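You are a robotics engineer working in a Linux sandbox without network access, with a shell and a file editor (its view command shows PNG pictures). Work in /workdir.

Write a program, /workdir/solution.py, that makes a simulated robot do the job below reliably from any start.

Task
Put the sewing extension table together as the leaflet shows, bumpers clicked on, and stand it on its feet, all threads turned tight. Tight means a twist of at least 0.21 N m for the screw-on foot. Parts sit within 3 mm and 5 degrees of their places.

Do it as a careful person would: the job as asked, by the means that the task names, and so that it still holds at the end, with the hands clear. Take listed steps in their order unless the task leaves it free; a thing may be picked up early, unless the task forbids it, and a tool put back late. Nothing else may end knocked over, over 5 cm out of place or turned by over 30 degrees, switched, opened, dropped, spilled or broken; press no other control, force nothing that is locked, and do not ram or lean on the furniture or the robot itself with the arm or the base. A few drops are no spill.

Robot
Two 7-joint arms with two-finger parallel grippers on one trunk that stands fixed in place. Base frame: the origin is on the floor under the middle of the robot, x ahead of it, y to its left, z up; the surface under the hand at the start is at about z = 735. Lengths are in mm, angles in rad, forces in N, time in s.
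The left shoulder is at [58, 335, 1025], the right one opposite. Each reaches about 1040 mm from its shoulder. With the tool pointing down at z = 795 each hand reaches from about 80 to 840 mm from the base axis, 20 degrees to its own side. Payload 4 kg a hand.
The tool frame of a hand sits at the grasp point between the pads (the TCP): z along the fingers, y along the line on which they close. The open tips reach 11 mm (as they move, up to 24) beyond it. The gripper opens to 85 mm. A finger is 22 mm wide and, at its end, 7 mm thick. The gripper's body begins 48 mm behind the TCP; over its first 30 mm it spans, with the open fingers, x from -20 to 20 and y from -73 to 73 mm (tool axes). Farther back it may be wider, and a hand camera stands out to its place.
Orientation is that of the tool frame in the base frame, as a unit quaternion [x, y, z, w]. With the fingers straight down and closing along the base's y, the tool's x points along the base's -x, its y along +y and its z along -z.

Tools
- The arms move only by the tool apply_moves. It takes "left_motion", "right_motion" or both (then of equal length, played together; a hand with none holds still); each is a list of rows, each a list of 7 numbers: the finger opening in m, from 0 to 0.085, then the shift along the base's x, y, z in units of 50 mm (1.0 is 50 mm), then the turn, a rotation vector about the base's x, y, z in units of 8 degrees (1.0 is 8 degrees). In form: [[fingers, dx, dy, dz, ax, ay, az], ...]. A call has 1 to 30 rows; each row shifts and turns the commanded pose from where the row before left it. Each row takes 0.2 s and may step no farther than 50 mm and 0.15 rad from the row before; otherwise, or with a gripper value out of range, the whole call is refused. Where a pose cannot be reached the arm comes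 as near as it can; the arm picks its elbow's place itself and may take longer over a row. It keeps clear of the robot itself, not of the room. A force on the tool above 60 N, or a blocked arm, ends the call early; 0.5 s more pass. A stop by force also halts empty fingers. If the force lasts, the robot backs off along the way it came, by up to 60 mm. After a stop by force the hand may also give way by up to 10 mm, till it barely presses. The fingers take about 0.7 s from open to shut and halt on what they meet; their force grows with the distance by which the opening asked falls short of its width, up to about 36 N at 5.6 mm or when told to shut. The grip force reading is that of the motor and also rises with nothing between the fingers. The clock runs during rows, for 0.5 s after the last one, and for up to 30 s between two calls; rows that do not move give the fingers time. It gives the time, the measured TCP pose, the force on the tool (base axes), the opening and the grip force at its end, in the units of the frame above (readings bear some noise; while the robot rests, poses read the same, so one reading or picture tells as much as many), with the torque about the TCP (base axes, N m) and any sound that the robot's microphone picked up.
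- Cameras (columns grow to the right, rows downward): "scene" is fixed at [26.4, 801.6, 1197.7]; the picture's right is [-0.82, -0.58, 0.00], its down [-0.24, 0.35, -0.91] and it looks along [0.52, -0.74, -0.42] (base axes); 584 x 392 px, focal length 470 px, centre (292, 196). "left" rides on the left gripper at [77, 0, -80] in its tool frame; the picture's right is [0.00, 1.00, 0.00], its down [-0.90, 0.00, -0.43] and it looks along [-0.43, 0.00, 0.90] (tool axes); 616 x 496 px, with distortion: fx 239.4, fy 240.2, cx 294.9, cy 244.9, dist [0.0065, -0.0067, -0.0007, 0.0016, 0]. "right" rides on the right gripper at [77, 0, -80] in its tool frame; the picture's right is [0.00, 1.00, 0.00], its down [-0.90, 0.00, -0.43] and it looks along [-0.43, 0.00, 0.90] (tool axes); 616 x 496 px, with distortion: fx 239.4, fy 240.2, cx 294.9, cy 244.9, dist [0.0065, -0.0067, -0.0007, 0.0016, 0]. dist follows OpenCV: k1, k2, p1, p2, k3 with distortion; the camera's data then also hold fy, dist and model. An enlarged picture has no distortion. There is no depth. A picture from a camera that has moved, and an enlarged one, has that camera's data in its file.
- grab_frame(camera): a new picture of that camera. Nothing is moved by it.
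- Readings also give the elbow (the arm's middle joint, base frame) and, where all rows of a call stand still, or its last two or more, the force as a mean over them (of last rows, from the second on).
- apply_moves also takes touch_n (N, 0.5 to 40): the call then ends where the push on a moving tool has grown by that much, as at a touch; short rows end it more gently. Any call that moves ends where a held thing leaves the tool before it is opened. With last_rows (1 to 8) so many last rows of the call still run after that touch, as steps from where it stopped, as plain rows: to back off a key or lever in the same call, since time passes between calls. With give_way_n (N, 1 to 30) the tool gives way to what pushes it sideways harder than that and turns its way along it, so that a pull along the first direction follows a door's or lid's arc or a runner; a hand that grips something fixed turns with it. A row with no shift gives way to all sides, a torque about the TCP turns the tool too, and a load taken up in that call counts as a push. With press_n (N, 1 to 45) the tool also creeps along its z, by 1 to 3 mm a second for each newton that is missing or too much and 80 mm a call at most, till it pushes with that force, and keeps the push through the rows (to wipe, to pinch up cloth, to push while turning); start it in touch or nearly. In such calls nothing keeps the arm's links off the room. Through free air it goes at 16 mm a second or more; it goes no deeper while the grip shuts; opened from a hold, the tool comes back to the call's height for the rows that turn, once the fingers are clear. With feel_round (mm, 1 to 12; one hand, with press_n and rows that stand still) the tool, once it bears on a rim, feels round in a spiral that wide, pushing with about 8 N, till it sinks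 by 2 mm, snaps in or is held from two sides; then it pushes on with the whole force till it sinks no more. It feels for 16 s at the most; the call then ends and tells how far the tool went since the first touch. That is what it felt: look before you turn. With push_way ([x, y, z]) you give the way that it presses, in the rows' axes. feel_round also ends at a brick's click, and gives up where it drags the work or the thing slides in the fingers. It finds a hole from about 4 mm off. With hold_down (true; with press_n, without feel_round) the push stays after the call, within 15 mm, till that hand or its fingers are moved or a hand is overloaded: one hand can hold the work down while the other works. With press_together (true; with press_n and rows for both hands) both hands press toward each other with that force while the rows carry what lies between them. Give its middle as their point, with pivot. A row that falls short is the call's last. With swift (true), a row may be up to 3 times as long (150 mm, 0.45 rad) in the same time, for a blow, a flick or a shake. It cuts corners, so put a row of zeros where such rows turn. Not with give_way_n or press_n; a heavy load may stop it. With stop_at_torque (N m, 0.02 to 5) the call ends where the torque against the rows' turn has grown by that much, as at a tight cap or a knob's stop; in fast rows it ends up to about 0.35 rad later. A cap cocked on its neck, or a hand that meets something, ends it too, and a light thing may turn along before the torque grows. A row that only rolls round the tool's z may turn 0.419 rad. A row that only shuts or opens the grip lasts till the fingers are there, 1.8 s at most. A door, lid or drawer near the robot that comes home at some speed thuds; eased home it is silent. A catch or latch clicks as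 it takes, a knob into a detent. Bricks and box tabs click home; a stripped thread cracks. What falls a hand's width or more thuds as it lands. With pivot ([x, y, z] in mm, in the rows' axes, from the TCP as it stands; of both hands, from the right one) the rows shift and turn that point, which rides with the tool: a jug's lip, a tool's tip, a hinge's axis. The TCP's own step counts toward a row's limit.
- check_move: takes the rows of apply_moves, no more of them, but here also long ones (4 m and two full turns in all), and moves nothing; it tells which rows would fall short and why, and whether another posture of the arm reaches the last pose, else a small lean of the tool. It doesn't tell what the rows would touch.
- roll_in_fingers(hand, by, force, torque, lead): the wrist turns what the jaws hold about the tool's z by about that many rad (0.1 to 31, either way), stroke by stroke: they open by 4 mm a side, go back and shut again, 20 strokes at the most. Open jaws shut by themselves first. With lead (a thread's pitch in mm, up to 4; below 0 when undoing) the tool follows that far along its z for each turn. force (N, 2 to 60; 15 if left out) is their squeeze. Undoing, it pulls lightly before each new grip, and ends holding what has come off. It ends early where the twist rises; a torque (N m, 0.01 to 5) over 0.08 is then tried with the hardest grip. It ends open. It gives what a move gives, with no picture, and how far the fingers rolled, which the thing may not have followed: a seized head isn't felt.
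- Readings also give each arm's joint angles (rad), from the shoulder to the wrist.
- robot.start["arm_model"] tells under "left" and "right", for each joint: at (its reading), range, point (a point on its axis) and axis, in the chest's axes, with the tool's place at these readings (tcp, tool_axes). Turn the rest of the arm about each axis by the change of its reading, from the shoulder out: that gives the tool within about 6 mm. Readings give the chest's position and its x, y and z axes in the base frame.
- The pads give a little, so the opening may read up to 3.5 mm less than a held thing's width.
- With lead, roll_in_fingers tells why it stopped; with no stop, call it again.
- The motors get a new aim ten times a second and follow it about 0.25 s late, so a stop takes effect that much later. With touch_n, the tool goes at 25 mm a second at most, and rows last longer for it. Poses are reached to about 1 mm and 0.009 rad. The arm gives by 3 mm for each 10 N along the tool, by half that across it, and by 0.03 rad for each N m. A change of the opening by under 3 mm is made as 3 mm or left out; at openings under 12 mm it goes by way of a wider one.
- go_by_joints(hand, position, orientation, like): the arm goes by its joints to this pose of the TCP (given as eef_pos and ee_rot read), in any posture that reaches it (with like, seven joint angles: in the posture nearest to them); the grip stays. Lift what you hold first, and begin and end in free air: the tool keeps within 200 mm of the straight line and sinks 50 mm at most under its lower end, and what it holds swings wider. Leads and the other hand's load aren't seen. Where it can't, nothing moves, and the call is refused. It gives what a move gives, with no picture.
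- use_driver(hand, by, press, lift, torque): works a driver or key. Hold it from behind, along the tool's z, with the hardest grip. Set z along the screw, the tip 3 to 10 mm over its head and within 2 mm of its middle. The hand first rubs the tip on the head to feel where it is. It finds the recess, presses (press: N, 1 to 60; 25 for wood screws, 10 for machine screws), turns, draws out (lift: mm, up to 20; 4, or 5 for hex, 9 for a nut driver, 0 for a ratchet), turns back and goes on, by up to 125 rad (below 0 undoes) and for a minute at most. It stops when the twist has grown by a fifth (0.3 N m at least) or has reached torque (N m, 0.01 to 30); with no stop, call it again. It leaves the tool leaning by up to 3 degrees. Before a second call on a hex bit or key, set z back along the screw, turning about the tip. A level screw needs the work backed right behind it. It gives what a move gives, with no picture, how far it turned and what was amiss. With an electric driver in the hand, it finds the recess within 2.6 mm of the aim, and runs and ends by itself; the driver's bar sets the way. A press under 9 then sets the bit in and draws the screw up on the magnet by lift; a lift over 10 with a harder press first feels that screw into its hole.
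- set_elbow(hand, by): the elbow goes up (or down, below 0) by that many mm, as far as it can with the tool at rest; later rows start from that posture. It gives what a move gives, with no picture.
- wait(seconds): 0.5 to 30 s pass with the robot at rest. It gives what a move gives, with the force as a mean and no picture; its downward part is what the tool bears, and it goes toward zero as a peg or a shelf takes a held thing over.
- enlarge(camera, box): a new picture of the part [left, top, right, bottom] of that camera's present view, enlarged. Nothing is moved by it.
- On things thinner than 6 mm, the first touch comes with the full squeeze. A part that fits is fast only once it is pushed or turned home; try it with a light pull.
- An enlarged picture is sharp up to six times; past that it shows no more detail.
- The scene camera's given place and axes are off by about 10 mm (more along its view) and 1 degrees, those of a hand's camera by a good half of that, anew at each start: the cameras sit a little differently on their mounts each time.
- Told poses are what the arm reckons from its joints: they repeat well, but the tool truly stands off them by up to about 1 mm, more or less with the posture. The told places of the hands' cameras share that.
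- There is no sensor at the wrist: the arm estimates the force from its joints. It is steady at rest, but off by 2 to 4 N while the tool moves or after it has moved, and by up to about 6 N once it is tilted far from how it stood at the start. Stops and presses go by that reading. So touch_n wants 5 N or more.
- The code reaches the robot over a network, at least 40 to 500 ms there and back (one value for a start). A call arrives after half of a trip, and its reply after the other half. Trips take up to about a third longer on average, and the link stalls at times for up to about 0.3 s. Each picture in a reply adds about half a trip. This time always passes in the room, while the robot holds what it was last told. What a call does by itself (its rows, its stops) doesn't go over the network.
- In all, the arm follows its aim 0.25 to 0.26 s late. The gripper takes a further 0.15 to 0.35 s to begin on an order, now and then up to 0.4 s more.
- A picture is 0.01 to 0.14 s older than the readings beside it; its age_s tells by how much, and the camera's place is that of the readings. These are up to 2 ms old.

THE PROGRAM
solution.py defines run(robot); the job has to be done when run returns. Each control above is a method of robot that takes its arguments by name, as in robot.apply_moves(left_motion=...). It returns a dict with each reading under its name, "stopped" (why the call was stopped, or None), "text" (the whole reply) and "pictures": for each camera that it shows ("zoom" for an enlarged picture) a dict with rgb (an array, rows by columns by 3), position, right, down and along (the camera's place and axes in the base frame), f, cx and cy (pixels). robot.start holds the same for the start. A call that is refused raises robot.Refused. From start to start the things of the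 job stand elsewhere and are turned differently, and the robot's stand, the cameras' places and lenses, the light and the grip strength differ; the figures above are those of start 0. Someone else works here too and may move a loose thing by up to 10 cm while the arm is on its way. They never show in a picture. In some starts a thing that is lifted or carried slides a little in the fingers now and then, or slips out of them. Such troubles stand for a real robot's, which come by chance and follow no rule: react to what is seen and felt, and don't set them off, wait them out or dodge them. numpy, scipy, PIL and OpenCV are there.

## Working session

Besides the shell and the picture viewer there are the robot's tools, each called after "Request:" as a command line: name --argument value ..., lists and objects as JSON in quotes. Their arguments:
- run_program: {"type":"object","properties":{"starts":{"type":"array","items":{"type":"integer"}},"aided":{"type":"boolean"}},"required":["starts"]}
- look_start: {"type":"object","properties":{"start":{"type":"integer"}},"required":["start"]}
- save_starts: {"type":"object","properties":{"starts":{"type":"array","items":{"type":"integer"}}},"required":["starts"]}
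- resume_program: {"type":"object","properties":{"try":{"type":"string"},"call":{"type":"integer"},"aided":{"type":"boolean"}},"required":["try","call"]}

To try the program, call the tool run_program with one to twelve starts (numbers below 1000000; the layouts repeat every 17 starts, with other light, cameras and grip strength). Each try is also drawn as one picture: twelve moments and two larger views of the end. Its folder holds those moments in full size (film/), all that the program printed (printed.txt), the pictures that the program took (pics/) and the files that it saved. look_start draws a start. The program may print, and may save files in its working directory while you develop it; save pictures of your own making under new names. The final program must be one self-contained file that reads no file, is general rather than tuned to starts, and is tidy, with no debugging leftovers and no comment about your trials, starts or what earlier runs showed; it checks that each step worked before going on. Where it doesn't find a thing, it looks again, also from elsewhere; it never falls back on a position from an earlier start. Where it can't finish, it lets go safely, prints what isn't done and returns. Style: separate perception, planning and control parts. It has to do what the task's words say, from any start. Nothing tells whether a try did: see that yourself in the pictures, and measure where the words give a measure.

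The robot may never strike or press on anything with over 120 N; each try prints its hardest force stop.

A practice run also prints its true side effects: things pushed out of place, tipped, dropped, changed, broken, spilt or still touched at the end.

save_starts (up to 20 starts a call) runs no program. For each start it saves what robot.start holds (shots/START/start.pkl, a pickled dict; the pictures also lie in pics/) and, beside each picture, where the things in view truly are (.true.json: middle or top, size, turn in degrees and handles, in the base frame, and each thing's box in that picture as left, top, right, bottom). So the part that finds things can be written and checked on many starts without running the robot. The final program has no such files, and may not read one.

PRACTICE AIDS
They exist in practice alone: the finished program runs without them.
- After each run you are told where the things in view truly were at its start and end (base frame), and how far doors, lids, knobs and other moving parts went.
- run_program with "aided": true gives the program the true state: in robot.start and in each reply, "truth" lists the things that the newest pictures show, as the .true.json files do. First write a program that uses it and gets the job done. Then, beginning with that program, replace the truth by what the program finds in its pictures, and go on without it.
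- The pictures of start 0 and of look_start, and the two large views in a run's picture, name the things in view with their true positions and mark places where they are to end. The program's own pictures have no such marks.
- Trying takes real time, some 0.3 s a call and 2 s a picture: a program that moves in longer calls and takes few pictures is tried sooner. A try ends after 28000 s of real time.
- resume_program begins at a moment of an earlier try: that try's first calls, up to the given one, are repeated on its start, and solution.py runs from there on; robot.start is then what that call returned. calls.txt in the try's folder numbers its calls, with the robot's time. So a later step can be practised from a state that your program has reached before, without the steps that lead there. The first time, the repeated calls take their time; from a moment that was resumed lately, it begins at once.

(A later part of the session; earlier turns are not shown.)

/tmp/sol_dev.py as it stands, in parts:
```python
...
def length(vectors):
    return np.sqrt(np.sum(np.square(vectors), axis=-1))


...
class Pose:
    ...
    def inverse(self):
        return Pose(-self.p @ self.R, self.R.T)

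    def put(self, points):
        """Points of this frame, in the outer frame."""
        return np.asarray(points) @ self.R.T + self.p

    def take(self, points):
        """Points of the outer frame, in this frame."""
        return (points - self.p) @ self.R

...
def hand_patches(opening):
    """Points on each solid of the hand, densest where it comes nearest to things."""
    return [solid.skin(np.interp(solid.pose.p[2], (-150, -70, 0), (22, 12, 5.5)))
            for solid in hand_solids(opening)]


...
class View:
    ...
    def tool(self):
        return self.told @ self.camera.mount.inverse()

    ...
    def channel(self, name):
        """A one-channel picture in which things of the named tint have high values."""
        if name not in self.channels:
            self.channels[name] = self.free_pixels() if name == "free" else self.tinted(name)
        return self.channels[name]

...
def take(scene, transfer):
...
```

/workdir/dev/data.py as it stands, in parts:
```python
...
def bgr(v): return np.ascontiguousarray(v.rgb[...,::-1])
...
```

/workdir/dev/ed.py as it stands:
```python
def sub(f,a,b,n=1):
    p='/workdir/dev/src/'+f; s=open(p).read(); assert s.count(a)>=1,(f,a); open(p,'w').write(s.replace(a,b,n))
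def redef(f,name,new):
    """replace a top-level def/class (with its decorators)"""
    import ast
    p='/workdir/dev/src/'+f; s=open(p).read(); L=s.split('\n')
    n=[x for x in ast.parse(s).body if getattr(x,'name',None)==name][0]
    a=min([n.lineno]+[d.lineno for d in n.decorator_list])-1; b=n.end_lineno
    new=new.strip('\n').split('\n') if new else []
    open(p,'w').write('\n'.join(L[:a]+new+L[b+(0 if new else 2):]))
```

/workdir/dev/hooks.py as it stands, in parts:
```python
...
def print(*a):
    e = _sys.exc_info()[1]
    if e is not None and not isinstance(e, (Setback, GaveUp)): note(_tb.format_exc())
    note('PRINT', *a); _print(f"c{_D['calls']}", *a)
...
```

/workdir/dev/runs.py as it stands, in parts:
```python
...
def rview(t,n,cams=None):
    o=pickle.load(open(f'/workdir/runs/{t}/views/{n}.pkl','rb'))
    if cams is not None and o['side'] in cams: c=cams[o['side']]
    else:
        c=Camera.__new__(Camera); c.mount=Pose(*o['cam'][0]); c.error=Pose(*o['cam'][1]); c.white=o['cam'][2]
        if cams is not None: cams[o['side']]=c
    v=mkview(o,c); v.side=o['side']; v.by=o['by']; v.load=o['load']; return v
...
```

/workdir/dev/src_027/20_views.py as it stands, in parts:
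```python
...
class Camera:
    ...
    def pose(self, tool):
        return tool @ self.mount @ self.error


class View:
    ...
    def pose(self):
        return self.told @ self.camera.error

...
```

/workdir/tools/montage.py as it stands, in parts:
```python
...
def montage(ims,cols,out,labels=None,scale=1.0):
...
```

```bash
cd /workdir; grep -E "DROP|PRINT|list_loose|plan_next|examine|closed_end|seat |top <" runs/030_start310/log.txt | cut -c1-190 | sed -n 8,95p
```

```text
  235  260.5 c108 v44 DROP bumper hover P[457.76  53.59 771.3 ] z[ 0. -0.  1.] yaw 75.30 seat [460.29  56.26 756.08]
  238  264.8 c111 v44 PRINT Trying again: the bumper slipped out of the fingers.
  264  312.2 c142 v56 top <[488.49  93.59 748.67] tilt [-0.  0.] m0.81 c18.8 n1019 d0.16> [-0.54 -0.11  0.58] -0.07
  286  312.2 c142 v56 list_loose_parts bumper[456.   9. 752.] bumper[629.   6. 751.] leg[546. 463. 766.] leg[493. 445. 766.] leg[ 501. -185.  767.] leg[345. -25. 767.] brace[493. 300. 743.] 
  286  312.2 c142 v56 plan_next left bumper P[455.89   8.84 752.21] z[0. 0. 1.] yaw 0.00 direct [38. 28.  8.] tool P[455.89   8.84 771.21] z[ 0.  0. -1.] yaw 180.00 slack 8.0
  296  337.2 c150 v59 closed_end [-0.89  0.45 -0.  ]
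  296  337.2 c150 v59 examine P[457.45   8.44 751.93] z[-0.89  0.45 -0.  ] yaw 149.64 moved [ 1.56 -0.4  -0.28]
  306  352.3 c159 v62 closed_end [-0.89  0.45 -0.  ]
  306  352.3 c159 v62 examine P[455.82   8.52 751.52] z[-0.89  0.45 -0.  ] yaw 149.74 moved [-1.63  0.08 -0.41]
  333  377.7 c169 v64 plan_next left bumper P[465.3  144.37 757.  ] z[-0.88 -0.48  0.  ] yaw -163.99 shift [38. 28.  8.] tool P[451.77 136.93 776.88] z[ 0.45  0.25 -0.86] yaw -151.20 slack 8
  340  391.3 c177 v67 closed_end [-0.87 -0.49 -0.  ]
  340  391.3 c177 v67 examine P[466.67 144.52 756.95] z[-0.87 -0.5  -0.  ] yaw -147.28 moved [ 1.37  0.14 -0.05]
  368  426.1 c189 v69 plan_next left bumper P[491.35 193.84 756.12] z[0. 0. 1.] yaw -121.20 direct [38. 28.  8.] tool P[491.35 193.84 775.12] z[ 0.  0. -1.] yaw 150.00 slack 8.0
  373  433.8 c196 v72 closed_end [0. 0. 1.]
  373  433.8 c196 v72 examine P[490.59 191.93 756.04] z[0.   0.01 1.  ] yaw -0.00 moved [-0.76 -1.91 -0.09]
  382  446.7 c204 v75 top <[489.43  93.42 748.38] tilt [-0.  0.] m0.83 c23.2 n74 d0.58> [ 0.94 -0.17  0.42] 0.06
  386  451.0 c206 v76 top <[489.2   93.46 748.93] tilt [-0.  0.] m0.88 c24.9 n60 d0.50> [-0.22  0.04  0.55] -0.02
  404  465.8 c216 v78 top <[490.    93.52 749.3 ] tilt [-0.  0.] m1.00 c31.6 n83 d0.44> [0.8  0.06 0.38] -0.01
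  404  465.8 c217 v79 seat bumper <[517.22  54.95 757.3 ] tilt [-0.  0.] m0.00 c0.0 n0 d1000.00> [0. 0. 0.]
  405  467.2 c219 v80 top <[490.12  93.61 749.66] tilt [-0.  0.] m1.00 c33.3 n100 d0.48> [0.12 0.09 0.36] 0.00
  406  467.2 c220 v81 seat bumper <[517.34  55.05 757.66] tilt [-0.  0.] m0.00 c0.0 n0 d1000.00> [0. 0. 0.]
  406  467.2 c220 v81 PRINT Trying again: the bumper does not show on its seat.
  435  525.8 c251 v93 top <[488.95  93.2  748.97] tilt [-0.  0.] m0.82 c19.3 n951 d0.16> [-1.17 -0.41 -0.69] -0.01
  454  525.8 c251 v93 list_loose_parts bumper[629.   6. 751.] leg[545. 463. 767.] leg[ 501. -185.  767.] leg[493. 445. 767.] leg[345. -24. 767.] brace[ 485. -111.  747.] brace[724.  84. 736.
  455  525.8 c251 v93 seat bumper <[460.17  55.79 756.97] tilt [-0.  0.] m0.00 c0.0 n0 d10.00> [0. 0. 0.]
  455  525.8 c251 v93 seat bumper <[516.31  54.61 759.23] tilt [0.02 0.01] m0.91 c5.7 n149 d0.53> [0.02 0.16 2.26]
  455  525.8 c251 v93 plan_next left bumper P[629.18   5.83 751.43] z[0. 0. 1.] yaw 0.00 direct [ 38. -28.   8.] tool P[629.18   5.83 770.43] z[ 0.  0. -1.] yaw -165.00 slack 8.0
  465  550.4 c259 v96 closed_end [-0.  0.  1.]
  465  550.4 c259 v96 examine P[630.05   6.23 751.42] z[-0.01  0.    1.  ] yaw 0.00 moved [ 0.87  0.4  -0.  ]
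  475  563.9 c267 v99 top <[490.42  92.77 748.91] tilt [-0.  0.] m1.00 c33.0 n71 d0.70> [ 1.47 -0.43  0.07] 0.10
  479  568.2 c269 v100 top <[490.44  92.86 749.03] tilt [-0.  0.] m1.00 c30.0 n58 d0.47> [0.02 0.08 0.12] -0.01
  481  569.3 c271 v101 top <[490.22  92.86 749.17] tilt [-0.  0.] m1.00 c33.4 n58 d0.49> [-0.22  0.    0.14] -0.00
  514  595.0 c290 v103 top <[490.52  92.8  749.21] tilt [-0.  0.] m1.00 c35.8 n70 d0.69> [ 0.3  -0.06  0.04] 0.02
  515  595.0 c291 v104 seat bumper <[461.81  55.34 757.21] tilt [-0.  0.] m0.00 c0.0 n0 d1000.00> [0. 0. 0.]
  516  596.5 c293 v105 top <[490.22  93.07 749.42] tilt [-0.  0.] m1.00 c23.1 n139 d0.51> [-0.3   0.27  0.21] -0.07
  516  596.5 c294 v106 seat bumper <[461.64  55.66 756.64] tilt [-0.02 -0.02] m1.00 c8.2 n39 d1.04> [-0.02  0.17 -0.78]
  517  596.5 c294 v106 plan_next right brace P[ 485.27 -111.32  747.77] z[0.   0.03 1.  ] yaw -0.19 direct [  0. -85.   4.] tool P[ 455.27 -111.22  769.27] z[ 0.  0. -1.] yaw 179.81 slack 8.
  525  608.7 c302 v109 examine P[ 484.69 -111.47  746.49] z[0. 0. 1.] yaw -0.19 moved [-0.58 -0.15 -1.28]
  535  621.1 c309 v111 DROP brace transit P[463.69 -46.61 851.44] z[0. 0. 1.] yaw 149.04 seat [405.24  94.77 751.99]
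  537  625.7 c312 v111 PRINT Trying again: the brace slipped out of the fingers.
  563  671.8 c343 v123 top <[489.11  92.99 748.74] tilt [0. 0.] m0.90 c16.9 n1515 d0.16> [-1.12 -0.08  0.75] -0.00
  578  671.8 c343 v123 list_loose_parts leg[493. 445. 767.] leg[ 501. -185.  767.] leg[345. -25. 766.] leg[546. 463. 766.] brace[465. -48. 751.] brace[705. 191. 755.] foot[435. 543. 743.] fo
  579  671.8 c343 v123 plan_next left brace P[704.75 191.16 755.43] z[ 0.11 -0.11  0.99] yaw -82.14 shift [ 0. 85.  4.] tool P[689.82 277.02 784.76] z[ 0.14  0.14 -0.98] yaw -82.14 slack 4.0
  589  694.0 c350 v126 examine None moved None
  589  694.0 c350 v126 PRINT Trying again: the brace is not where it was.
  618  740.7 c381 v138 top <[488.92  92.95 748.75] tilt [-0.  0.] m0.81 c13.2 n1325 d0.16> [-0.19 -0.05  0.01] -0.02
  652  740.7 c381 v138 list_loose_parts leg[545. 463. 766.] leg[ 501. -185.  766.] leg[493. 445. 766.] leg[345. -25. 767.] brace[465. -48. 752.] foot[435. 543. 743.] foot[378. 431. 752.] foo
  652  740.7 c381 v138 seat brace <[403.97  94.72 753.17] tilt [-0.02  0.01] m0.21 c0.2 n161 d0.61> [-0.05  0.03  0.42]
  652  740.7 c381 v138 seat brace <[573.82  91.17 756.5 ] tilt [0.08 0.01] m0.23 c0.2 n230 d0.51> [ 0.05 -0.08  3.76]
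  694  798.9 c406 v149 list_loose_parts leg[545. 463. 766.] leg[ 501. -185.  766.] leg[493. 445. 766.] leg[345. -25. 767.] brace[465. -48. 752.] foot[435. 543. 743.] foot[378. 431. 752.] foo
  694  798.9 c406 v149 plan_next left brace P[494.12 299.13 746.18] z[-0.01  0.02  1.  ] yaw 177.73 direct [ 0. 85.  4.] tool P[524.1  297.94 767.68] z[ 0.  0. -1.] yaw -2.27 slack 8.0
  705  818.9 c413 v152 examine P[493.64 298.76 748.47] z[0. 0. 1.] yaw 177.87 moved [-0.48 -0.37  2.29]
  718  833.8 c420 v154 DROP brace transit P[551.52 133.54 853.31] z[ 0.   -0.01  1.  ] yaw 67.82 seat [573.9   91.22 753.97]
  721  838.3 c423 v154 PRINT Trying again: the brace slipped out of the fingers.
  755  895.2 c454 v166 top <[489.06  92.98 749.08] tilt [-0.  0.] m0.84 c12.9 n1213 d0.17> [ 0.14  0.03 -0.89] -0.03
  769  895.2 c454 v166 list_loose_parts leg[545. 463. 767.] leg[ 501. -185.  767.] leg[493. 445. 767.] leg[345. -25. 767.] brace[465. -48. 752.] brace[579.  98. 754.] foot[434. 538. 749.] fo
  769  895.2 c454 v166 plan_next left brace P[578.56  97.74 753.73] z[-0.05  0.01  1.  ] yaw -105.54 direct [ 0. 85.  4.] tool P[570.52  68.83 775.23] z[ 0.  0. -1.] yaw -105.54 slack 8.0
  780  917.4 c461 v169 examine P[578.77  98.24 754.37] z[-0. -0.  1.] yaw -105.20 moved [0.21 0.51 0.64]
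  789  927.8 c469 v172 top <[490.33  92.92 750.22] tilt [0. 0.] m1.00 c30.9 n32 d5.00> [ 1.27 -0.06 -0.15] 0.07
  792  930.7 c472 v173 top <[489.06  92.98 750.37] tilt [0. 0.] m0.00 c0.0 n0 d1000.00> [0. 0. 0.] 0.00
  792  930.7 c472 v173 top <[489.06  92.98 750.37] tilt [0. 0.] m0.00 c0.0 n0 d1000.00> [0. 0. 0.] 0.00
  794  930.7 c472 v173 top <[ 780.51 -628.39  750.37] tilt [0. 0.] m0.00 c0.0 n0 d1000.00> [0. 0. 0.] 0.00
  794  930.7 c472 v173 PRINT Trying again: the top is not in sight.
  797  935.4 c476 v174 top <[490.25  92.92 750.22] tilt [0. 0.] m1.00 c30.6 n32 d5.00> [ 1.19 -0.06 -0.15] 0.04
  800  938.3 c479 v175 top <[489.06  92.98 750.37] tilt [0. 0.] m0.00 c0.0 n0 d1000.00> [0. 0. 0.] 0.00
  800  938.3 c479 v175 top <[489.06  92.98 750.37] tilt [0. 0.] m0.00 c0.0 n0 d1000.00> [0. 0. 0.] 0.00
  801  938.3 c479 v175 top <[ 784.74 -613.52  750.37] tilt [0. 0.] m0.00 c0.0 n0 d1000.00> [0. 0. 0.] 0.00
  801  938.3 c479 v175 PRINT Trying again: the top is not in sight.
  842  998.1 c513 v187 top <[489.22  93.02 749.38] tilt [0. 0.] m0.93 c18.4 n1548 d0.18> [ 0.16  0.04 -0.99] -0.04
  870  998.1 c513 v187 list_loose_parts leg[493. 445. 767.] leg[545. 463. 767.] leg[ 501. -185.  767.] leg[345. -25. 767.] brace[465. -48. 752.] brace[495. 319. 750.] foot[435. 542. 744.] fo
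  870  998.1 c513 v187 seat foot <[406.93 219.85 817.14] tilt [0. 0.] m0.02 c0.0 n2 d5.24> [-0.02 -0.01  4.76]
  870  998.1 c513 v187 seat foot <[577.01 216.22 821.54] tilt [-0. -0.] m0.10 c0.1 n23 d1.08> [-0.06  0.11  9.16]
  871  998.1 c513 v187 seat foot <[401.61 -30.19 811.73] tilt [ 0. -0.] m0.12 c0.1 n25 d1.02> [ 0.07  0.07 -0.65]
  871  998.1 c513 v187 seat foot <[571.49 -33.73 810.65] tilt [ 0. -0.] m0.09 c0.0 n23 d1.06> [-0.05 -0.02 -1.73]
  905 1056.4 c538 v198 list_loose_parts leg[493. 445. 767.] leg[545. 463. 767.] leg[ 501. -185.  767.] leg[345. -25. 767.] brace[465. -48. 752.] brace[495. 319. 750.] foot[435. 542. 744.] fo
  906 1056.4 c538 v198 plan_next left brace P[495.15 318.86 749.95] z[0.13 0.2  0.97] yaw -31.33 shift [ 0. 85.  4.] tool P[495.08 318.5  769.78] z[ 0.    0.02 -1.  ] yaw -31.33 slack 8.0
  913 1070.4 c545 v201 examine P[494.83 318.63 751.42] z[0.15 0.25 0.96] yaw -31.20 moved [-0.32 -0.22  1.47]
  932 1091.2 c555 v203 plan_next left brace P[569.48 342.23 751.02] z[0. 0. 1.] yaw -31.20 direct [ 0. 85.  4.] tool P[595.14 326.69 772.52] z[ 0.  0. -1.] yaw -31.20 slack 8.0
  937 1097.5 c562 v206 examine P[568.98 341.72 747.98] z[ 0. -0.  1.] yaw -30.93 moved [-0.49 -0.51 -3.03]
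  952 1114.8 c570 v209 top <[489.78  93.42 749.63] tilt [-0.  0.] m1.00 c26.0 n116 d0.61> [0.56 0.4  0.15] 0.03
  954 1117.1 c572 v210 top <[489.8   93.35 749.98] tilt [-0.  0.] m1.00 c27.0 n119 d0.29> [ 0.02 -0.07  0.36] -0.01
  955 1118.2 c574 v211 top <[489.98  93.31 750.06] tilt [-0. -0.] m1.00 c26.1 n116 d0.30> [ 0.18 -0.05  0.07] -0.01
  957 1119.2 c576 v212 top <[490.12  93.4  750.23] tilt [-0. -0.] m1.00 c28.2 n118 d0.29> [0.14 0.09 0.17] -0.00
  958 1120.3 c578 v213 top <[489.98  93.35 750.3 ] tilt [-0.  0.] m1.00 c26.8 n112 d0.30> [-0.14 -0.05  0.07] 0.00
  971 1131.2 c586 v215 top <[489.74  93.21 750.21] tilt [-0. -0.] m1.00 c25.8 n135 d0.34> [-0.23 -0.14 -0.08] -0.02
  971 1131.2 c586 v215 seat brace <[574.95  91.37 748.89] tilt [-0.01  0.01] m0.95 c27.3 n57 d2.41> [-0.01  0.23 -5.33]
  972 1132.5 c588 v216 top <[489.93  93.35 750.21] tilt [-0. -0.] m1.00 c32.2 n95 d0.73> [ 0.19  0.14 -0.  ] 0.08
  972 1132.5 c588 v216 seat brace <[575.11  91.48 752.1 ] tilt [0.01 0.02] m0.90 c20.8 n87 d1.39> [ 0.16  0.2  -2.11]
```

```bash
cd /workdir; head -8 runs/030_start301/log.txt | cut -c1-200; python3 - <<'EOF'
import sys; sys.path.insert(0,'/workdir/dev')
from runs import *
vs=[('030_start301',n) for n in (69,70,71)]+[('030_start310',n) for n in (78,80,103,171,172)]
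montage([cv2.resize(bgr(rview(t,n)),(480,400)) for t,n in vs],4,'/workdir/view/v.png',[f'{t[-3:]} {n}' for t,n in vs],0.8)
EOF
```

```text
   47   96.4 c48 v20 calibrate <[434.25  52.77 751.32] tilt [ 0.23 -0.05] m0.96 c25.6 n2227 d0.14> [ -4.21   0.69 -14.63] [ 0.48 -0.12 -0.17]
   70  145.6 c66 v28 calibrate <[433.85  52.73 749.39] tilt [0.13 0.02] m0.99 c31.0 n2337 d0.14> [ 3.48 -7.3   2.15] [ 0.59 -0.06  0.38]
   71  145.6 c66 v28 board <[434.22  54.26 744.85] tilt [ 0. -0.] m0.64 c1.8 n492 d0.28>
   77  145.6 c66 v28 find_leaflet P[826.85  35.52 784.97] z[0.43 0.14 0.89] yaw 17.59 [103.  232.  203.5]
  153  145.6 c66 v28 list_loose_parts bumper[ 477. -191.  753.] leg[591. 156. 768.] leg[483. 327. 768.] leg[ 507. -381.  746.] leg[275.  -7. 768.] brace[435. 258. 748.] brace[ 432. -152.  747.] foot[ 
  153  145.6 c66 v28 seat bumper <[405.74  14.98 758.35] tilt [0. 0.] m0.00 c0.0 n0 d10.00> [0. 0. 0.]
  153  145.6 c66 v28 seat bumper <[461.74  14.52 758.35] tilt [0. 0.] m0.00 c0.0 n0 d10.00> [0. 0. 0.]
  154  145.6 c66 v28 seat foot <[350.11 178.43 822.24] tilt [-0. -0.] m0.07 c0.0 n6 d1.27> [0.01 0.02 8.89]
```

View /workdir/view/v.png

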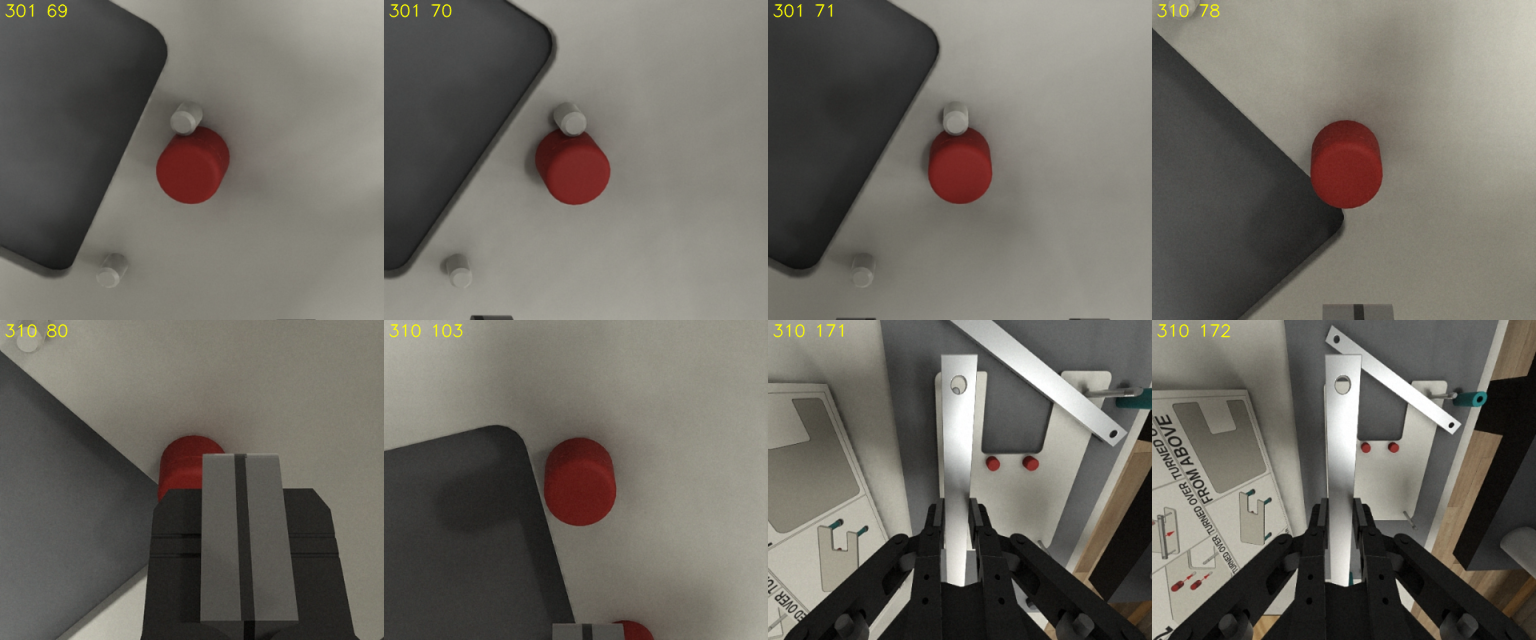

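```bash
cd /workdir; cat dev/src/20_views.py
```

```text
# ======================================================================================
# Perception: cameras and pictures
# ======================================================================================

def told_pose(picture):
    return Pose(picture["position"], axes(np.array(picture["along"]), picture["right"]))


class Lens:
    def __init__(self, picture):
        self.focal = np.array([picture["f"], picture.get("fy", picture["f"])])
        self.centre = np.array([picture["cx"], picture["cy"]]) - 0.5
        self.distortion = np.array(picture.get("dist", np.zeros(5)), float)
        self.size = np.array(picture["rgb"].shape[1::-1])

    def bend(self, flat):
        k1, k2, p1, p2, _ = self.distortion
        square = np.minimum(np.sum(flat ** 2, axis=-1, keepdims=True), 4)
        radial = square * (k1 + k2 * square) + 2 * (flat @ (p2, p1))[..., None]
        return flat * radial + square * np.array([p2, p1])

    def project(self, points):
        flat = points[..., :2] / np.maximum(points[..., 2:], 1e-3)
        return (flat + self.bend(flat)) * self.focal + self.centre

    def rays(self, pixels):
        seen = (pixels - self.centre) / self.focal
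        flat = seen - self.bend(seen - self.bend(seen))
        return np.concatenate([flat, np.ones_like(flat[..., :1])], axis=-1)


class Camera:
    """A hand's camera: its told mount on the tool, and how far it truly sits off that."""

    def __init__(self, picture, tool):
        self.lens, self.error = Lens(picture), Pose()
        self.mount, self.samples = tool.inverse() @ told_pose(picture), 1
        self.white = np.ones(3, np.float32)

    def note(self, picture, tool):
        """Averages the noise of the readings out of the told mount."""
        self.samples += 1
        mount = tool.inverse() @ told_pose(picture)
        self.mount = self.mount.shifted((mount.p - self.mount.p) / self.samples).turned(
            turn_of(mount.R @ self.mount.R.T) / self.samples)

    def pose(self, tool):
        return tool @ self.mount @ self.error


class View:
    """One picture, with the place of its camera and the pixels that the hands leave free."""

    def __init__(self, picture, camera, opening, other_hand):
        self.rgb, self.lens, self.camera = picture["rgb"], Lens(picture), camera
        self.told, self.opening, self.other_hand = told_pose(picture), opening, other_hand
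        self.channels = {}

    @property
    def pose(self):
        return self.told @ self.camera.error

    @property
    def tool(self):
        return self.told @ self.camera.mount.inverse()

    def project(self, points):
        return self.lens.project(self.pose.take(points))

    def grain(self, points):
        """The width of a pixel at these points."""
        return np.maximum(self.pose.take(points)[..., 2], 1) / self.lens.focal[0]

    def channel(self, name):
        """A one-channel picture in which things of the named tint have high values."""
        if name not in self.channels:
            self.channels[name] = self.free_pixels() if name == "free" else self.tinted(name)
        return self.channels[name]

    def tinted(self, name):
        red, green, blue = cv2.split(self.rgb.astype(np.float32) / self.camera.white)
        grey = (red + green + blue) / 3
        if name == "red":
            return (red - np.maximum(green, blue)) / (grey + 25)
        if name == "teal":
            return (np.minimum(green, blue) - red) / (grey + 12)
        if name == "dark":
            return -np.log(grey + 10)
        return grey / 100

    def free_pixels(self):
        mask = np.ones(self.lens.size[::-1], np.uint8)
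        for tool, opening in ((self.tool, self.opening), self.other_hand):
            hand = self.pose.inverse() @ tool
            for patch in hand_patches(round(opening)):
                points = hand.put(patch)
                points = points[length(points[:, :2]) < 4 * points[:, 2]]
                if len(points) > 2:
                    cv2.fillConvexPoly(mask, cv2.convexHull(np.int32(self.lens.project(points).round())), 0)
        margin = 3 + 2 * int(self.lens.focal[0] / 150)
        return cv2.erode(mask, np.ones((margin, margin), np.uint8), borderValue=0).astype(np.float32)

    def sample(self, name, pixels):
        grid = np.clip(pixels, -9, 9999).astype(np.float32).reshape(len(pixels), -1, 2)
        border = cv2.BORDER_CONSTANT if name == "free" else cv2.BORDER_REPLICATE
        values = cv2.remap(self.channel(name), grid, None, cv2.INTER_LINEAR, borderMode=border)
        return values.reshape(pixels.shape[:-1])

    def read(self, name, points):
        return self.sample(name, self.project(points))

    def sees(self, points):
        return self.read("free", points) > 0.99
```

```bash
cd /workdir; grep -n "def hand_patches" -B2 -A22 dev/src/12_robot_model.py; cat > /tmp/e3.py <<'EOF'
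import sys; sys.path.insert(0,'/workdir/dev')
from runs import *
vs=[('030_start310',n) for n in (77,78,80,103,171,172)]+[('030_start301',n) for n in (69,71)]
ims=[]
for t,n in vs:
    v=rview(t,n); im=bgr(v).astype(float); f=v.channel('free')[...,None]
    im=(im*f+(1-f)*(im*0.5+np.array([120,0,120]))).astype('u1'); ims.append(cv2.resize(im,(480,400)))
    print(n,v.side,v.tool.p,v.opening,v.other_hand[0].p,v.other_hand[1],v.camera.error.p)
montage(ims,4,'/workdir/view/v.png',[f'{t[-3:]} {n}' for t,n in vs],0.8)
EOF
python3 /tmp/e3.py
```

```text
36-
37-@functools.lru_cache(maxsize=None)
38:def hand_patches(opening):
39-    """Points on each solid of the hand, densest where it comes nearest to things."""
40-    return [solid.skin(np.interp(solid.pose.p[2], (-150, -70, 0), (22, 12, 5.5)))
41-            for solid in hand_solids(opening)]
42-
43-
44-def hand_skin(opening):
45-    return np.vstack(hand_patches(round(opening)))
46-
47-
48-class Chain:
49-    """The kinematics of one arm. Postures keep the elbow above the line from shoulder to wrist."""
50-
51-    MARGIN = np.array([0.1, 0.1, 0.1, 0.06, 0.1, 0.08, 0.12])
52-    LEAST_BEND = 0.3
53-
54-    def __init__(self, start, side):
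55-        model = start["arm_model"][side]
56-        chest = Pose(start["chest position"], np.transpose(start["chest axes"]))
57-        self.rest = np.array(model["at"])
58-        self.low, self.high = np.transpose(model["range"]) + [self.MARGIN, -self.MARGIN]
59-        self.low[3] = self.LEAST_BEND
60-        self.points = chest.put(model["point"])
77 left [517.82  55.38 858.7 ] 0.0 [ 349.4 -353.2 1020.5] 34.0 [ -3.93  -1.35 -23.07]
78 left [517.81  55.4  858.48] 0.0 [ 349.4 -353.2 1020.5] 34.0 [ -3.93  -1.35 -23.07]
80 left [489.39  96.51 858.66] 0.0 [ 349.4 -353.1 1020.5] 34.0 [ -3.93  -1.35 -23.07]
103 left [461.93  56.06 859.81] 0.0 [ 349.5 -353.2 1019.6] 41.9 [ -3.93  -1.35 -23.07]
171 left [574.14  60.12 875.59] 22.0 [ 348.6 -353.1 1020.3] 56.0 [ -3.93  -1.35 -23.07]
172 left [573.86  60.41 965.29] 22.0 [ 348.7 -353.1 1020.3] 56.0 [ -3.93  -1.35 -23.07]
69 left [386.75  74.19 871.86] 33.5 [ 343.4 -394.6 1020.3] 40.0 [ -4.21   0.69 -14.63]
71 left [415.64  24.07 872.1 ] 33.5 [ 343.5 -394.5 1020.2] 40.0 [ -4.21   0.69 -14.63]
```

View /workdir/view/v.png

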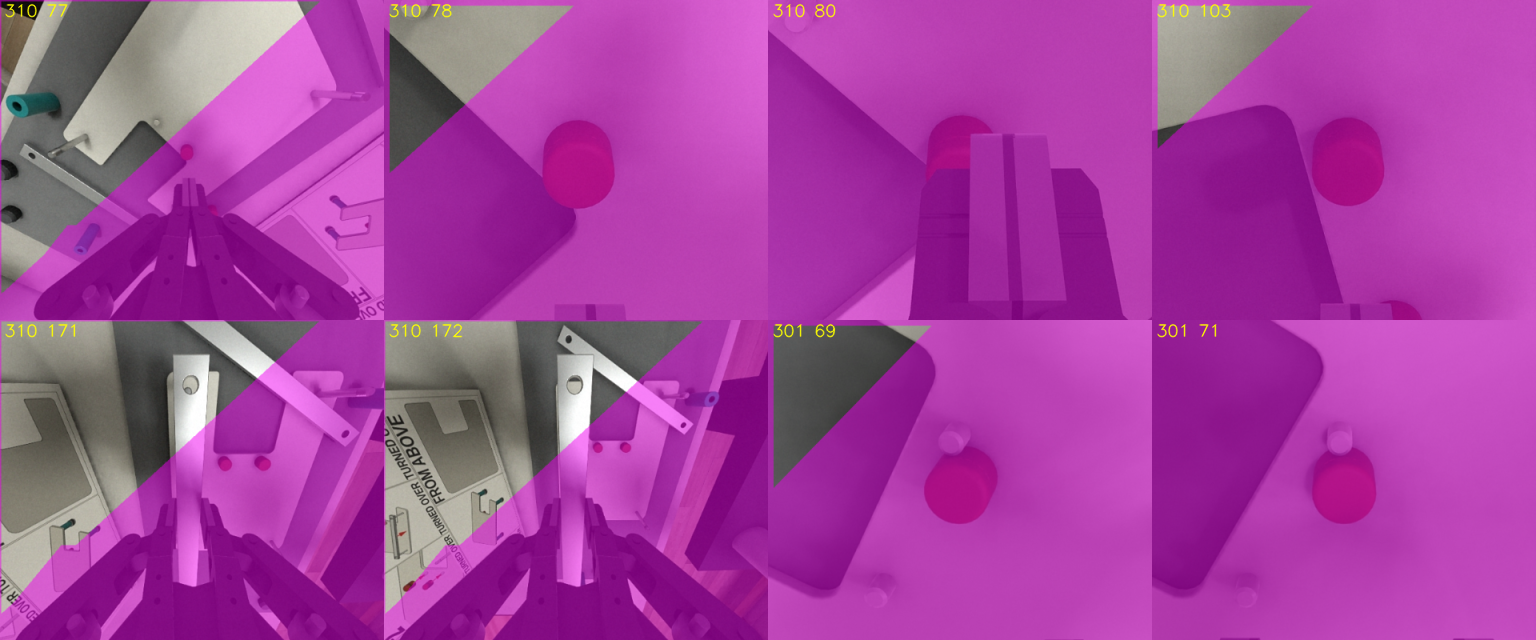

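```bash
cd /workdir; sed -n 1,46p dev/src/12_robot_model.py; grep -h calibrate runs/0[12]*/log.txt runs/030*/log.txt | sed 's/.*d0\.[0-9]*> //' | tr -d '[]' | awk '{print $1,$2,$3,$4,$5,$6}' | sort -u | python3 -c "
import sys,numpy as np
a=np.array([[float(x) for x in l.split()] for l in sys.stdin if len(l.split())==6]); print(len(a),a.std(0).round(2),a.min(0),a.max(0)); print(np.sort(a[:,2])[:12], np.sort(a[:,2])[-8:])"
```

```text
# ======================================================================================
# Models: the robot
# ======================================================================================

FULLY_OPEN = 85.0
PAD_HALF_WIDTH = 11.0
ARM_RADIUS = 52.0
HAND_BODY = [
    Cylinder.spanning(39, (-170, -108)),
    Box.spanning((-57, -33), (-18, 18), (-126, -88)),
    Box.spanning((30, 101), (-16, 16), (-125, -89)),
    Box.spanning((-46, 80), (-46, 46), (-215, -150)),
]


def tip_reach(opening):
    """How far the finger tips reach beyond the TCP."""
    return float(np.interp(opening, (20, 30, 45, 60, 85), (24, 23.5, 21.8, 19, 11.1)))


def finger_solids(opening):
    """Tips, pads, knuckles and links of both fingers, in the tool frame."""
    tip, inner, solids = tip_reach(opening), opening / 2, []
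    for sign in (-1, 1):
        for half_width, y, z in ((PAD_HALF_WIDTH, (inner, inner + 7), (tip - 7, tip)),
                                 (PAD_HALF_WIDTH, (inner, inner + 13.5), (tip - 44, tip - 7)),
                                 (20, (inner, inner + 38), (tip - 62, tip - 40)),
                                 (20, (7, 64 + 0.15 * opening), (-110, tip - 62))):
            solids.append(Box.spanning((-half_width, half_width), sign * np.array(y), z))
    return solids


def hand_solids(opening):
    return finger_solids(opening) + HAND_BODY + [Box.spanning((-36, 36), (-40, 40), (-110, -70))]


@functools.lru_cache(maxsize=None)
def hand_patches(opening):
    """Points on each solid of the hand, densest where it comes nearest to things."""
    return [solid.skin(np.interp(solid.pose.p[2], (-150, -70, 0), (22, 12, 5.5)))
            for solid in hand_solids(opening)]


def hand_skin(opening):
    return np.vstack(hand_patches(round(opening)))

86 [3.18 3.7  7.23 0.36 0.32 0.32] [ -6.86  -8.82 -23.07  -0.87  -0.95  -0.77] [ 7.33  8.99 13.5   0.91  0.57  0.66]
[-23.07 -17.24 -15.57 -14.63 -11.41 -10.62  -9.97  -9.84  -9.71  -8.97
  -8.65  -7.78] [ 9.89  9.99 10.73 11.24 11.36 11.69 11.91 13.5 ]
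```

```bash
cd /workdir; cat > /tmp/ed4.py <<'EOF'
import sys; sys.path.insert(0,'/workdir/dev')
from ed import *
sub('20_views.py','''            hand = self.pose.inverse() @ tool
            for patch in hand_patches(round(opening)):
                points = hand.put(patch)
                points = points[length(points[:, :2]) < 4 * points[:, 2]]
                if len(points) > 2:
''','''            for patch in hand_patches(round(opening)):
                is_own_housing = length(tool.put(patch) - self.told.p).min() < 25
                points = self.pose.take(tool.put(patch))
                points = points[length(points[:, :2]) < 4 * points[:, 2]]
                if len(points) > 2 and not is_own_housing:
''')
EOF
python3 /tmp/ed4.py; python3 /tmp/e3.py >/dev/null; grep -H calibrate runs/0[123]*/log.txt | awk -F'> ' '{split($2,a,"]"); n=split(a[1],b," "); if (b[n]+0 < -10) print $1, $2}' | cut -c1-30,100-200
grep -E "DROP|PRINT|list_loose|plan_next|examine|closed_end" runs/030_start305/log.txt | sed -n '/DROP foot/,$p' | cut -c1-210 | head -34
```

```text
runs/020_start35/log.txt:   93m0.99 c25.9 n2078 d0.17 [  2.76  -0.24 -11.41] [ 0.32 -0.11 -0.14]
runs/030_start301/log.txt:   4 m0.96 c25.6 n2227 d0.14 [ -4.21   0.69 -14.63] [ 0.48 -0.12 -0.17]
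runs/030_start302/log.txt:   70.98 c27.7 n2101 d0.18 [ -5.6    3.67 -17.24] [ 0.35 -0.57 -0.11]
runs/030_start306/log.txt:   50.99 c25.9 n2195 d0.13 [  4.22  -3.68 -10.62] [ 0.59  0.2  -0.38]
runs/030_start306/log.txt:   60.99 c31.1 n2210 d0.17 [ -4.87   3.05 -15.57] [ 0.01 -0.38 -0.38]
runs/030_start310/log.txt:   5 m0.99 c31.9 n2388 d0.13 [ -3.93  -1.35 -23.07] [-0.23 -0.13  0.13]
 1011 1178.7 c612 v223 DROP foot hover P[519.2  182.49 825.05] z[-0. -0.  1.] yaw 150.57 seat [523.46 181.14 811.96]
 1014 1183.8 c615 v223 PRINT Trying again: the foot slipped out of the fingers.
 1057 1247.4 c647 v235 list_loose_parts foot[ 398. -332.  753.] foot[ 614. -307.  749.] foot[272. 173. 753.] foot[434. 241. 758.]
 1057 1247.4 c647 v235 plan_next left foot P[433.83 241.03 758.41] z[0. 0. 1.] yaw 0.00 direct [-125.   85.   63.] tool P[433.83 241.03 775.08] z[ 0.  0. -1.] yaw -150.00 slack 8.0
 1066 1263.2 c654 v238 closed_end [-0.24 -0.08  0.97]
 1066 1263.2 c654 v238 examine None moved None
 1066 1263.2 c654 v238 PRINT Trying again: the foot is not where it was.
 1105 1317.1 c685 v250 list_loose_parts foot[ 613. -307.  749.] foot[272. 173. 753.] foot[ 397. -332.  753.]
 1141 1372.4 c710 v261 list_loose_parts foot[ 613. -307.  749.] foot[272. 173. 753.] foot[ 397. -332.  753.] foot[434. 241. 758.]
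 1141 1372.4 c710 v261 plan_next left foot P[433.79 241.01 758.3 ] z[0. 0. 1.] yaw 0.00 direct [-125.   85.   63.] tool P[433.79 241.01 774.97] z[ 0.  0. -1.] yaw -150.00 slack 8.0
 1148 1382.5 c717 v264 closed_end [-0.26 -0.13  0.96]
 1148 1382.5 c717 v264 examine None moved None
 1148 1382.5 c717 v264 PRINT Trying again: the foot is not where it was.
 1190 1434.4 c747 v276 list_loose_parts foot[ 613. -307.  748.] foot[272. 173. 753.] foot[ 398. -332.  753.]
 1227 1495.1 c775 v288 list_loose_parts foot[ 613. -307.  748.] foot[272. 173. 753.] foot[ 398. -332.  753.] foot[434. 241. 758.]
 1228 1495.1 c775 v288 plan_next left foot P[433.84 240.79 758.17] z[0. 0. 1.] yaw 0.00 direct [-125.   85.   63.] tool P[433.84 240.79 774.84] z[ 0.  0. -1.] yaw -150.00 slack 8.0
 1235 1505.8 c782 v291 closed_end [ 0.25  0.12 -0.96]
 1235 1505.8 c782 v291 examine None moved None
 1235 1505.8 c782 v291 PRINT Trying again: the foot is not where it was.
 1274 1557.6 c813 v303 list_loose_parts foot[ 613. -307.  749.] foot[272. 173. 753.] foot[ 397. -332.  753.] foot[434. 241. 759.]
 1275 1557.6 c813 v303 plan_next left foot P[434.34 241.25 758.59] z[0. 0. 1.] yaw 0.00 direct [-125.   85.   63.] tool P[434.34 241.25 775.26] z[ 0.  0. -1.] yaw -150.00 slack 8.0
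 1283 1572.8 c820 v306 closed_end [1.   0.07 0.  ]
 1284 1572.8 c820 v306 examine None moved None
 1284 1572.8 c820 v306 PRINT Trying again: the foot is not where it was.
 1323 1625.8 c851 v318 list_loose_parts foot[ 613. -307.  749.] foot[272. 173. 753.] foot[ 397. -332.  753.]
 1359 1683.4 c876 v329 list_loose_parts foot[ 613. -307.  749.] foot[272. 173. 753.] foot[ 397. -332.  753.] foot[434. 241. 758.]
 1359 1683.4 c876 v329 plan_next left foot P[433.78 240.78 758.16] z[0. 0. 1.] yaw 0.00 direct [-125.   85.   63.] tool P[433.78 240.78 774.83] z[ 0.  0. -1.] yaw -150.00 slack 8.0
 1366 1695.2 c883 v332 closed_end [ 0.27  0.09 -0.96]
 1366 1695.2 c883 v332 examine None moved None
 1366 1695.2 c883 v332 PRINT Trying again: the foot is not where it was.
 1401 1747.9 c914 v344 list_loose_parts foot[ 613. -307.  749.] foot[ 398. -332.  753.] foot[272. 173. 753.]
 1436 1805.3 c941 v356 list_loose_parts foot[ 613. -307.  749.] foot[ 398. -332.  753.] foot[272. 173. 753.] foot[434. 241. 758.]
 1437 1805.3 c941 v356 plan_next left foot P[433.95 240.78 758.28] z[0. 0. 1.] yaw 0.00 direct [-125.   85.   63.] tool P[433.95 240.78 774.95] z[ 0.  0. -1.] yaw -150.00 slack 8.0
 1444 1817.4 c948 v359 closed_end [ 0.29  0.13 -0.95]
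```

View /workdir/view/v.png

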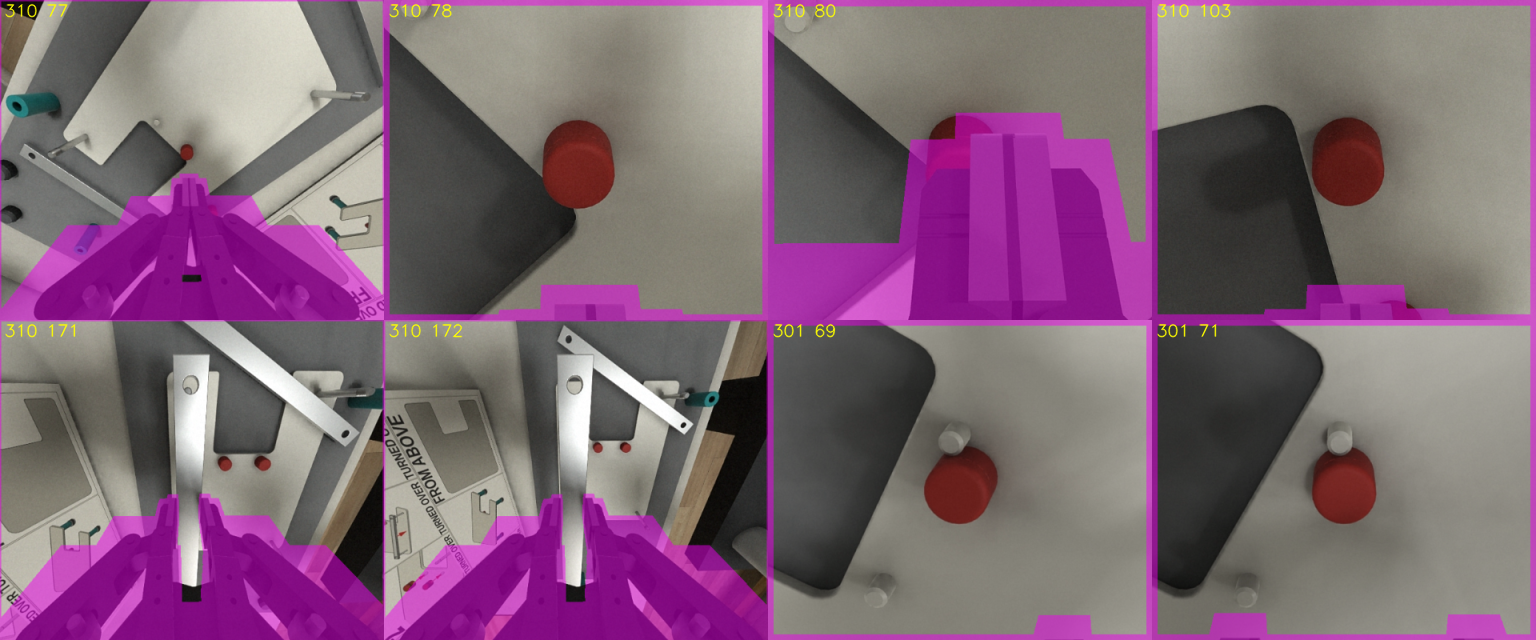

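```bash
cd /workdir; python3 - <<'EOF'
import sys; sys.path.insert(0,'/workdir/dev')
from runs import *
vs=[('030_start305',n) for n in (235,236,237,356,357,358)]
montage([cv2.resize(bgr(rview(t,n)),(480,400)) for t,n in vs],3,'/workdir/view/v.png',[f'{t[-3:]} {n}' for t,n in vs],0.8)
EOF
sed -n '/c948 v359/,$p' runs/030_start305/log.txt | grep -v "top <\|line up\|probe" | cut -c1-200 | head -24
```

```text
 1444 1817.4 c948 v359 ends [0.97 1.   0.01 0.95 1.   0.15 1.   1.   0.26]
 1444 1817.4 c948 v359 closed_end [ 0.29  0.13 -0.95]
 1444 1817.4 c948 v359 examine P[431.96 240.39 759.25] z[0.87 0.37 0.31] yaw -148.96 moved [-1.98 -0.39  0.96]
 1452 1829.8 c952 v360 taken [-0.11 -0.42 -0.02] 28.80
 1453 1829.8 c953 v361 in hand <[ 2.68  0.   17.27] tilt [-0.   45.81] m0.66 c2.2 n23 d2.59>
 1456 1832.1 c954 v361 CHECKPOINT xxoooooo....
 1469 1847.4 c956 v361   stopped apply_moves stopped in row 13 (left hand): the force on the tool changed by as much as was asked; the commanded pose now l
 1471 1850.8 c958 v361 CHECKPOINT xxoooooo....
 1471 1850.8 c958 v361 plan_next left foot P[440.04 307.   751.89] z[-0. -0.  1.] yaw -30.39 direct [-125.   85.   63.] tool P[440.04 307.   768.56] z[ 0.  0. -1.] yaw -15.00 slack 8.0
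 1476 1858.7 c964 v364 ends [0.89 1.   0.01 0.88 1.   0.   0.92 1.   0.04]
 1476 1858.7 c964 v364 closed_end [-0.  0.  1.]
 1476 1858.7 c964 v364 examine P[438.82 306.69 752.17] z[0. 0. 1.] yaw -0.00 moved [-1.22 -0.31  0.29]
 1482 1868.5 c968 v365 taken [0.59 0.6  0.57] 28.80
 1483 1868.5 c969 v366 in hand <[ 0.41  0.13 17.6 ] tilt [0.   1.24] m0.88 c5.2 n29 d1.27>
 1485 1870.9 c970 v366 CHECKPOINT xxoooooo....
 1498 1884.1 c975 v369 in hand <[ 0.3   0.16 17.86] tilt [ 0.   -0.59] m0.67 c7.0 n22 d1.72>
 1498 1884.1 c975 v369 slide 0.52
 1503 1887.9 c976 v369   stopped apply_moves stopped in row 8 (left hand): the force on the tool changed by as much as was asked; the commanded pose now li
 1503 1887.9 c976 v369 slip on [ 0.16 -0.21  5.74] [ 1.2 -1.6 -0.4]
 1528 1899.1 c980 v369 start thread 5.73 [ 3.1 -0.5 -0.4]
 1532 1901.7 c984 v371 seat foot <[523.81 181.87 817.99] tilt [ 0.01 -0.01] m0.90 c4.7 n43 d0.74> [-0.03  0.07  5.05]
 1532 1901.7 c984 v371 CHECKPOINT xxoooooo.o..
 1532 1901.7 c984 v371 plan_next right foot P[272.29 172.94 753.52] z[0. 0. 1.] yaw 0.00 direct [125.  85.  63.] tool P[272.29 172.94 770.19] z[ 0.  0. -1.] yaw 165.00 slack 8.0
 1541 1918.5 c993 v374 ends [0.89 1.   0.04 0.9  1.   0.05 0.93 1.   0.  ]
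```

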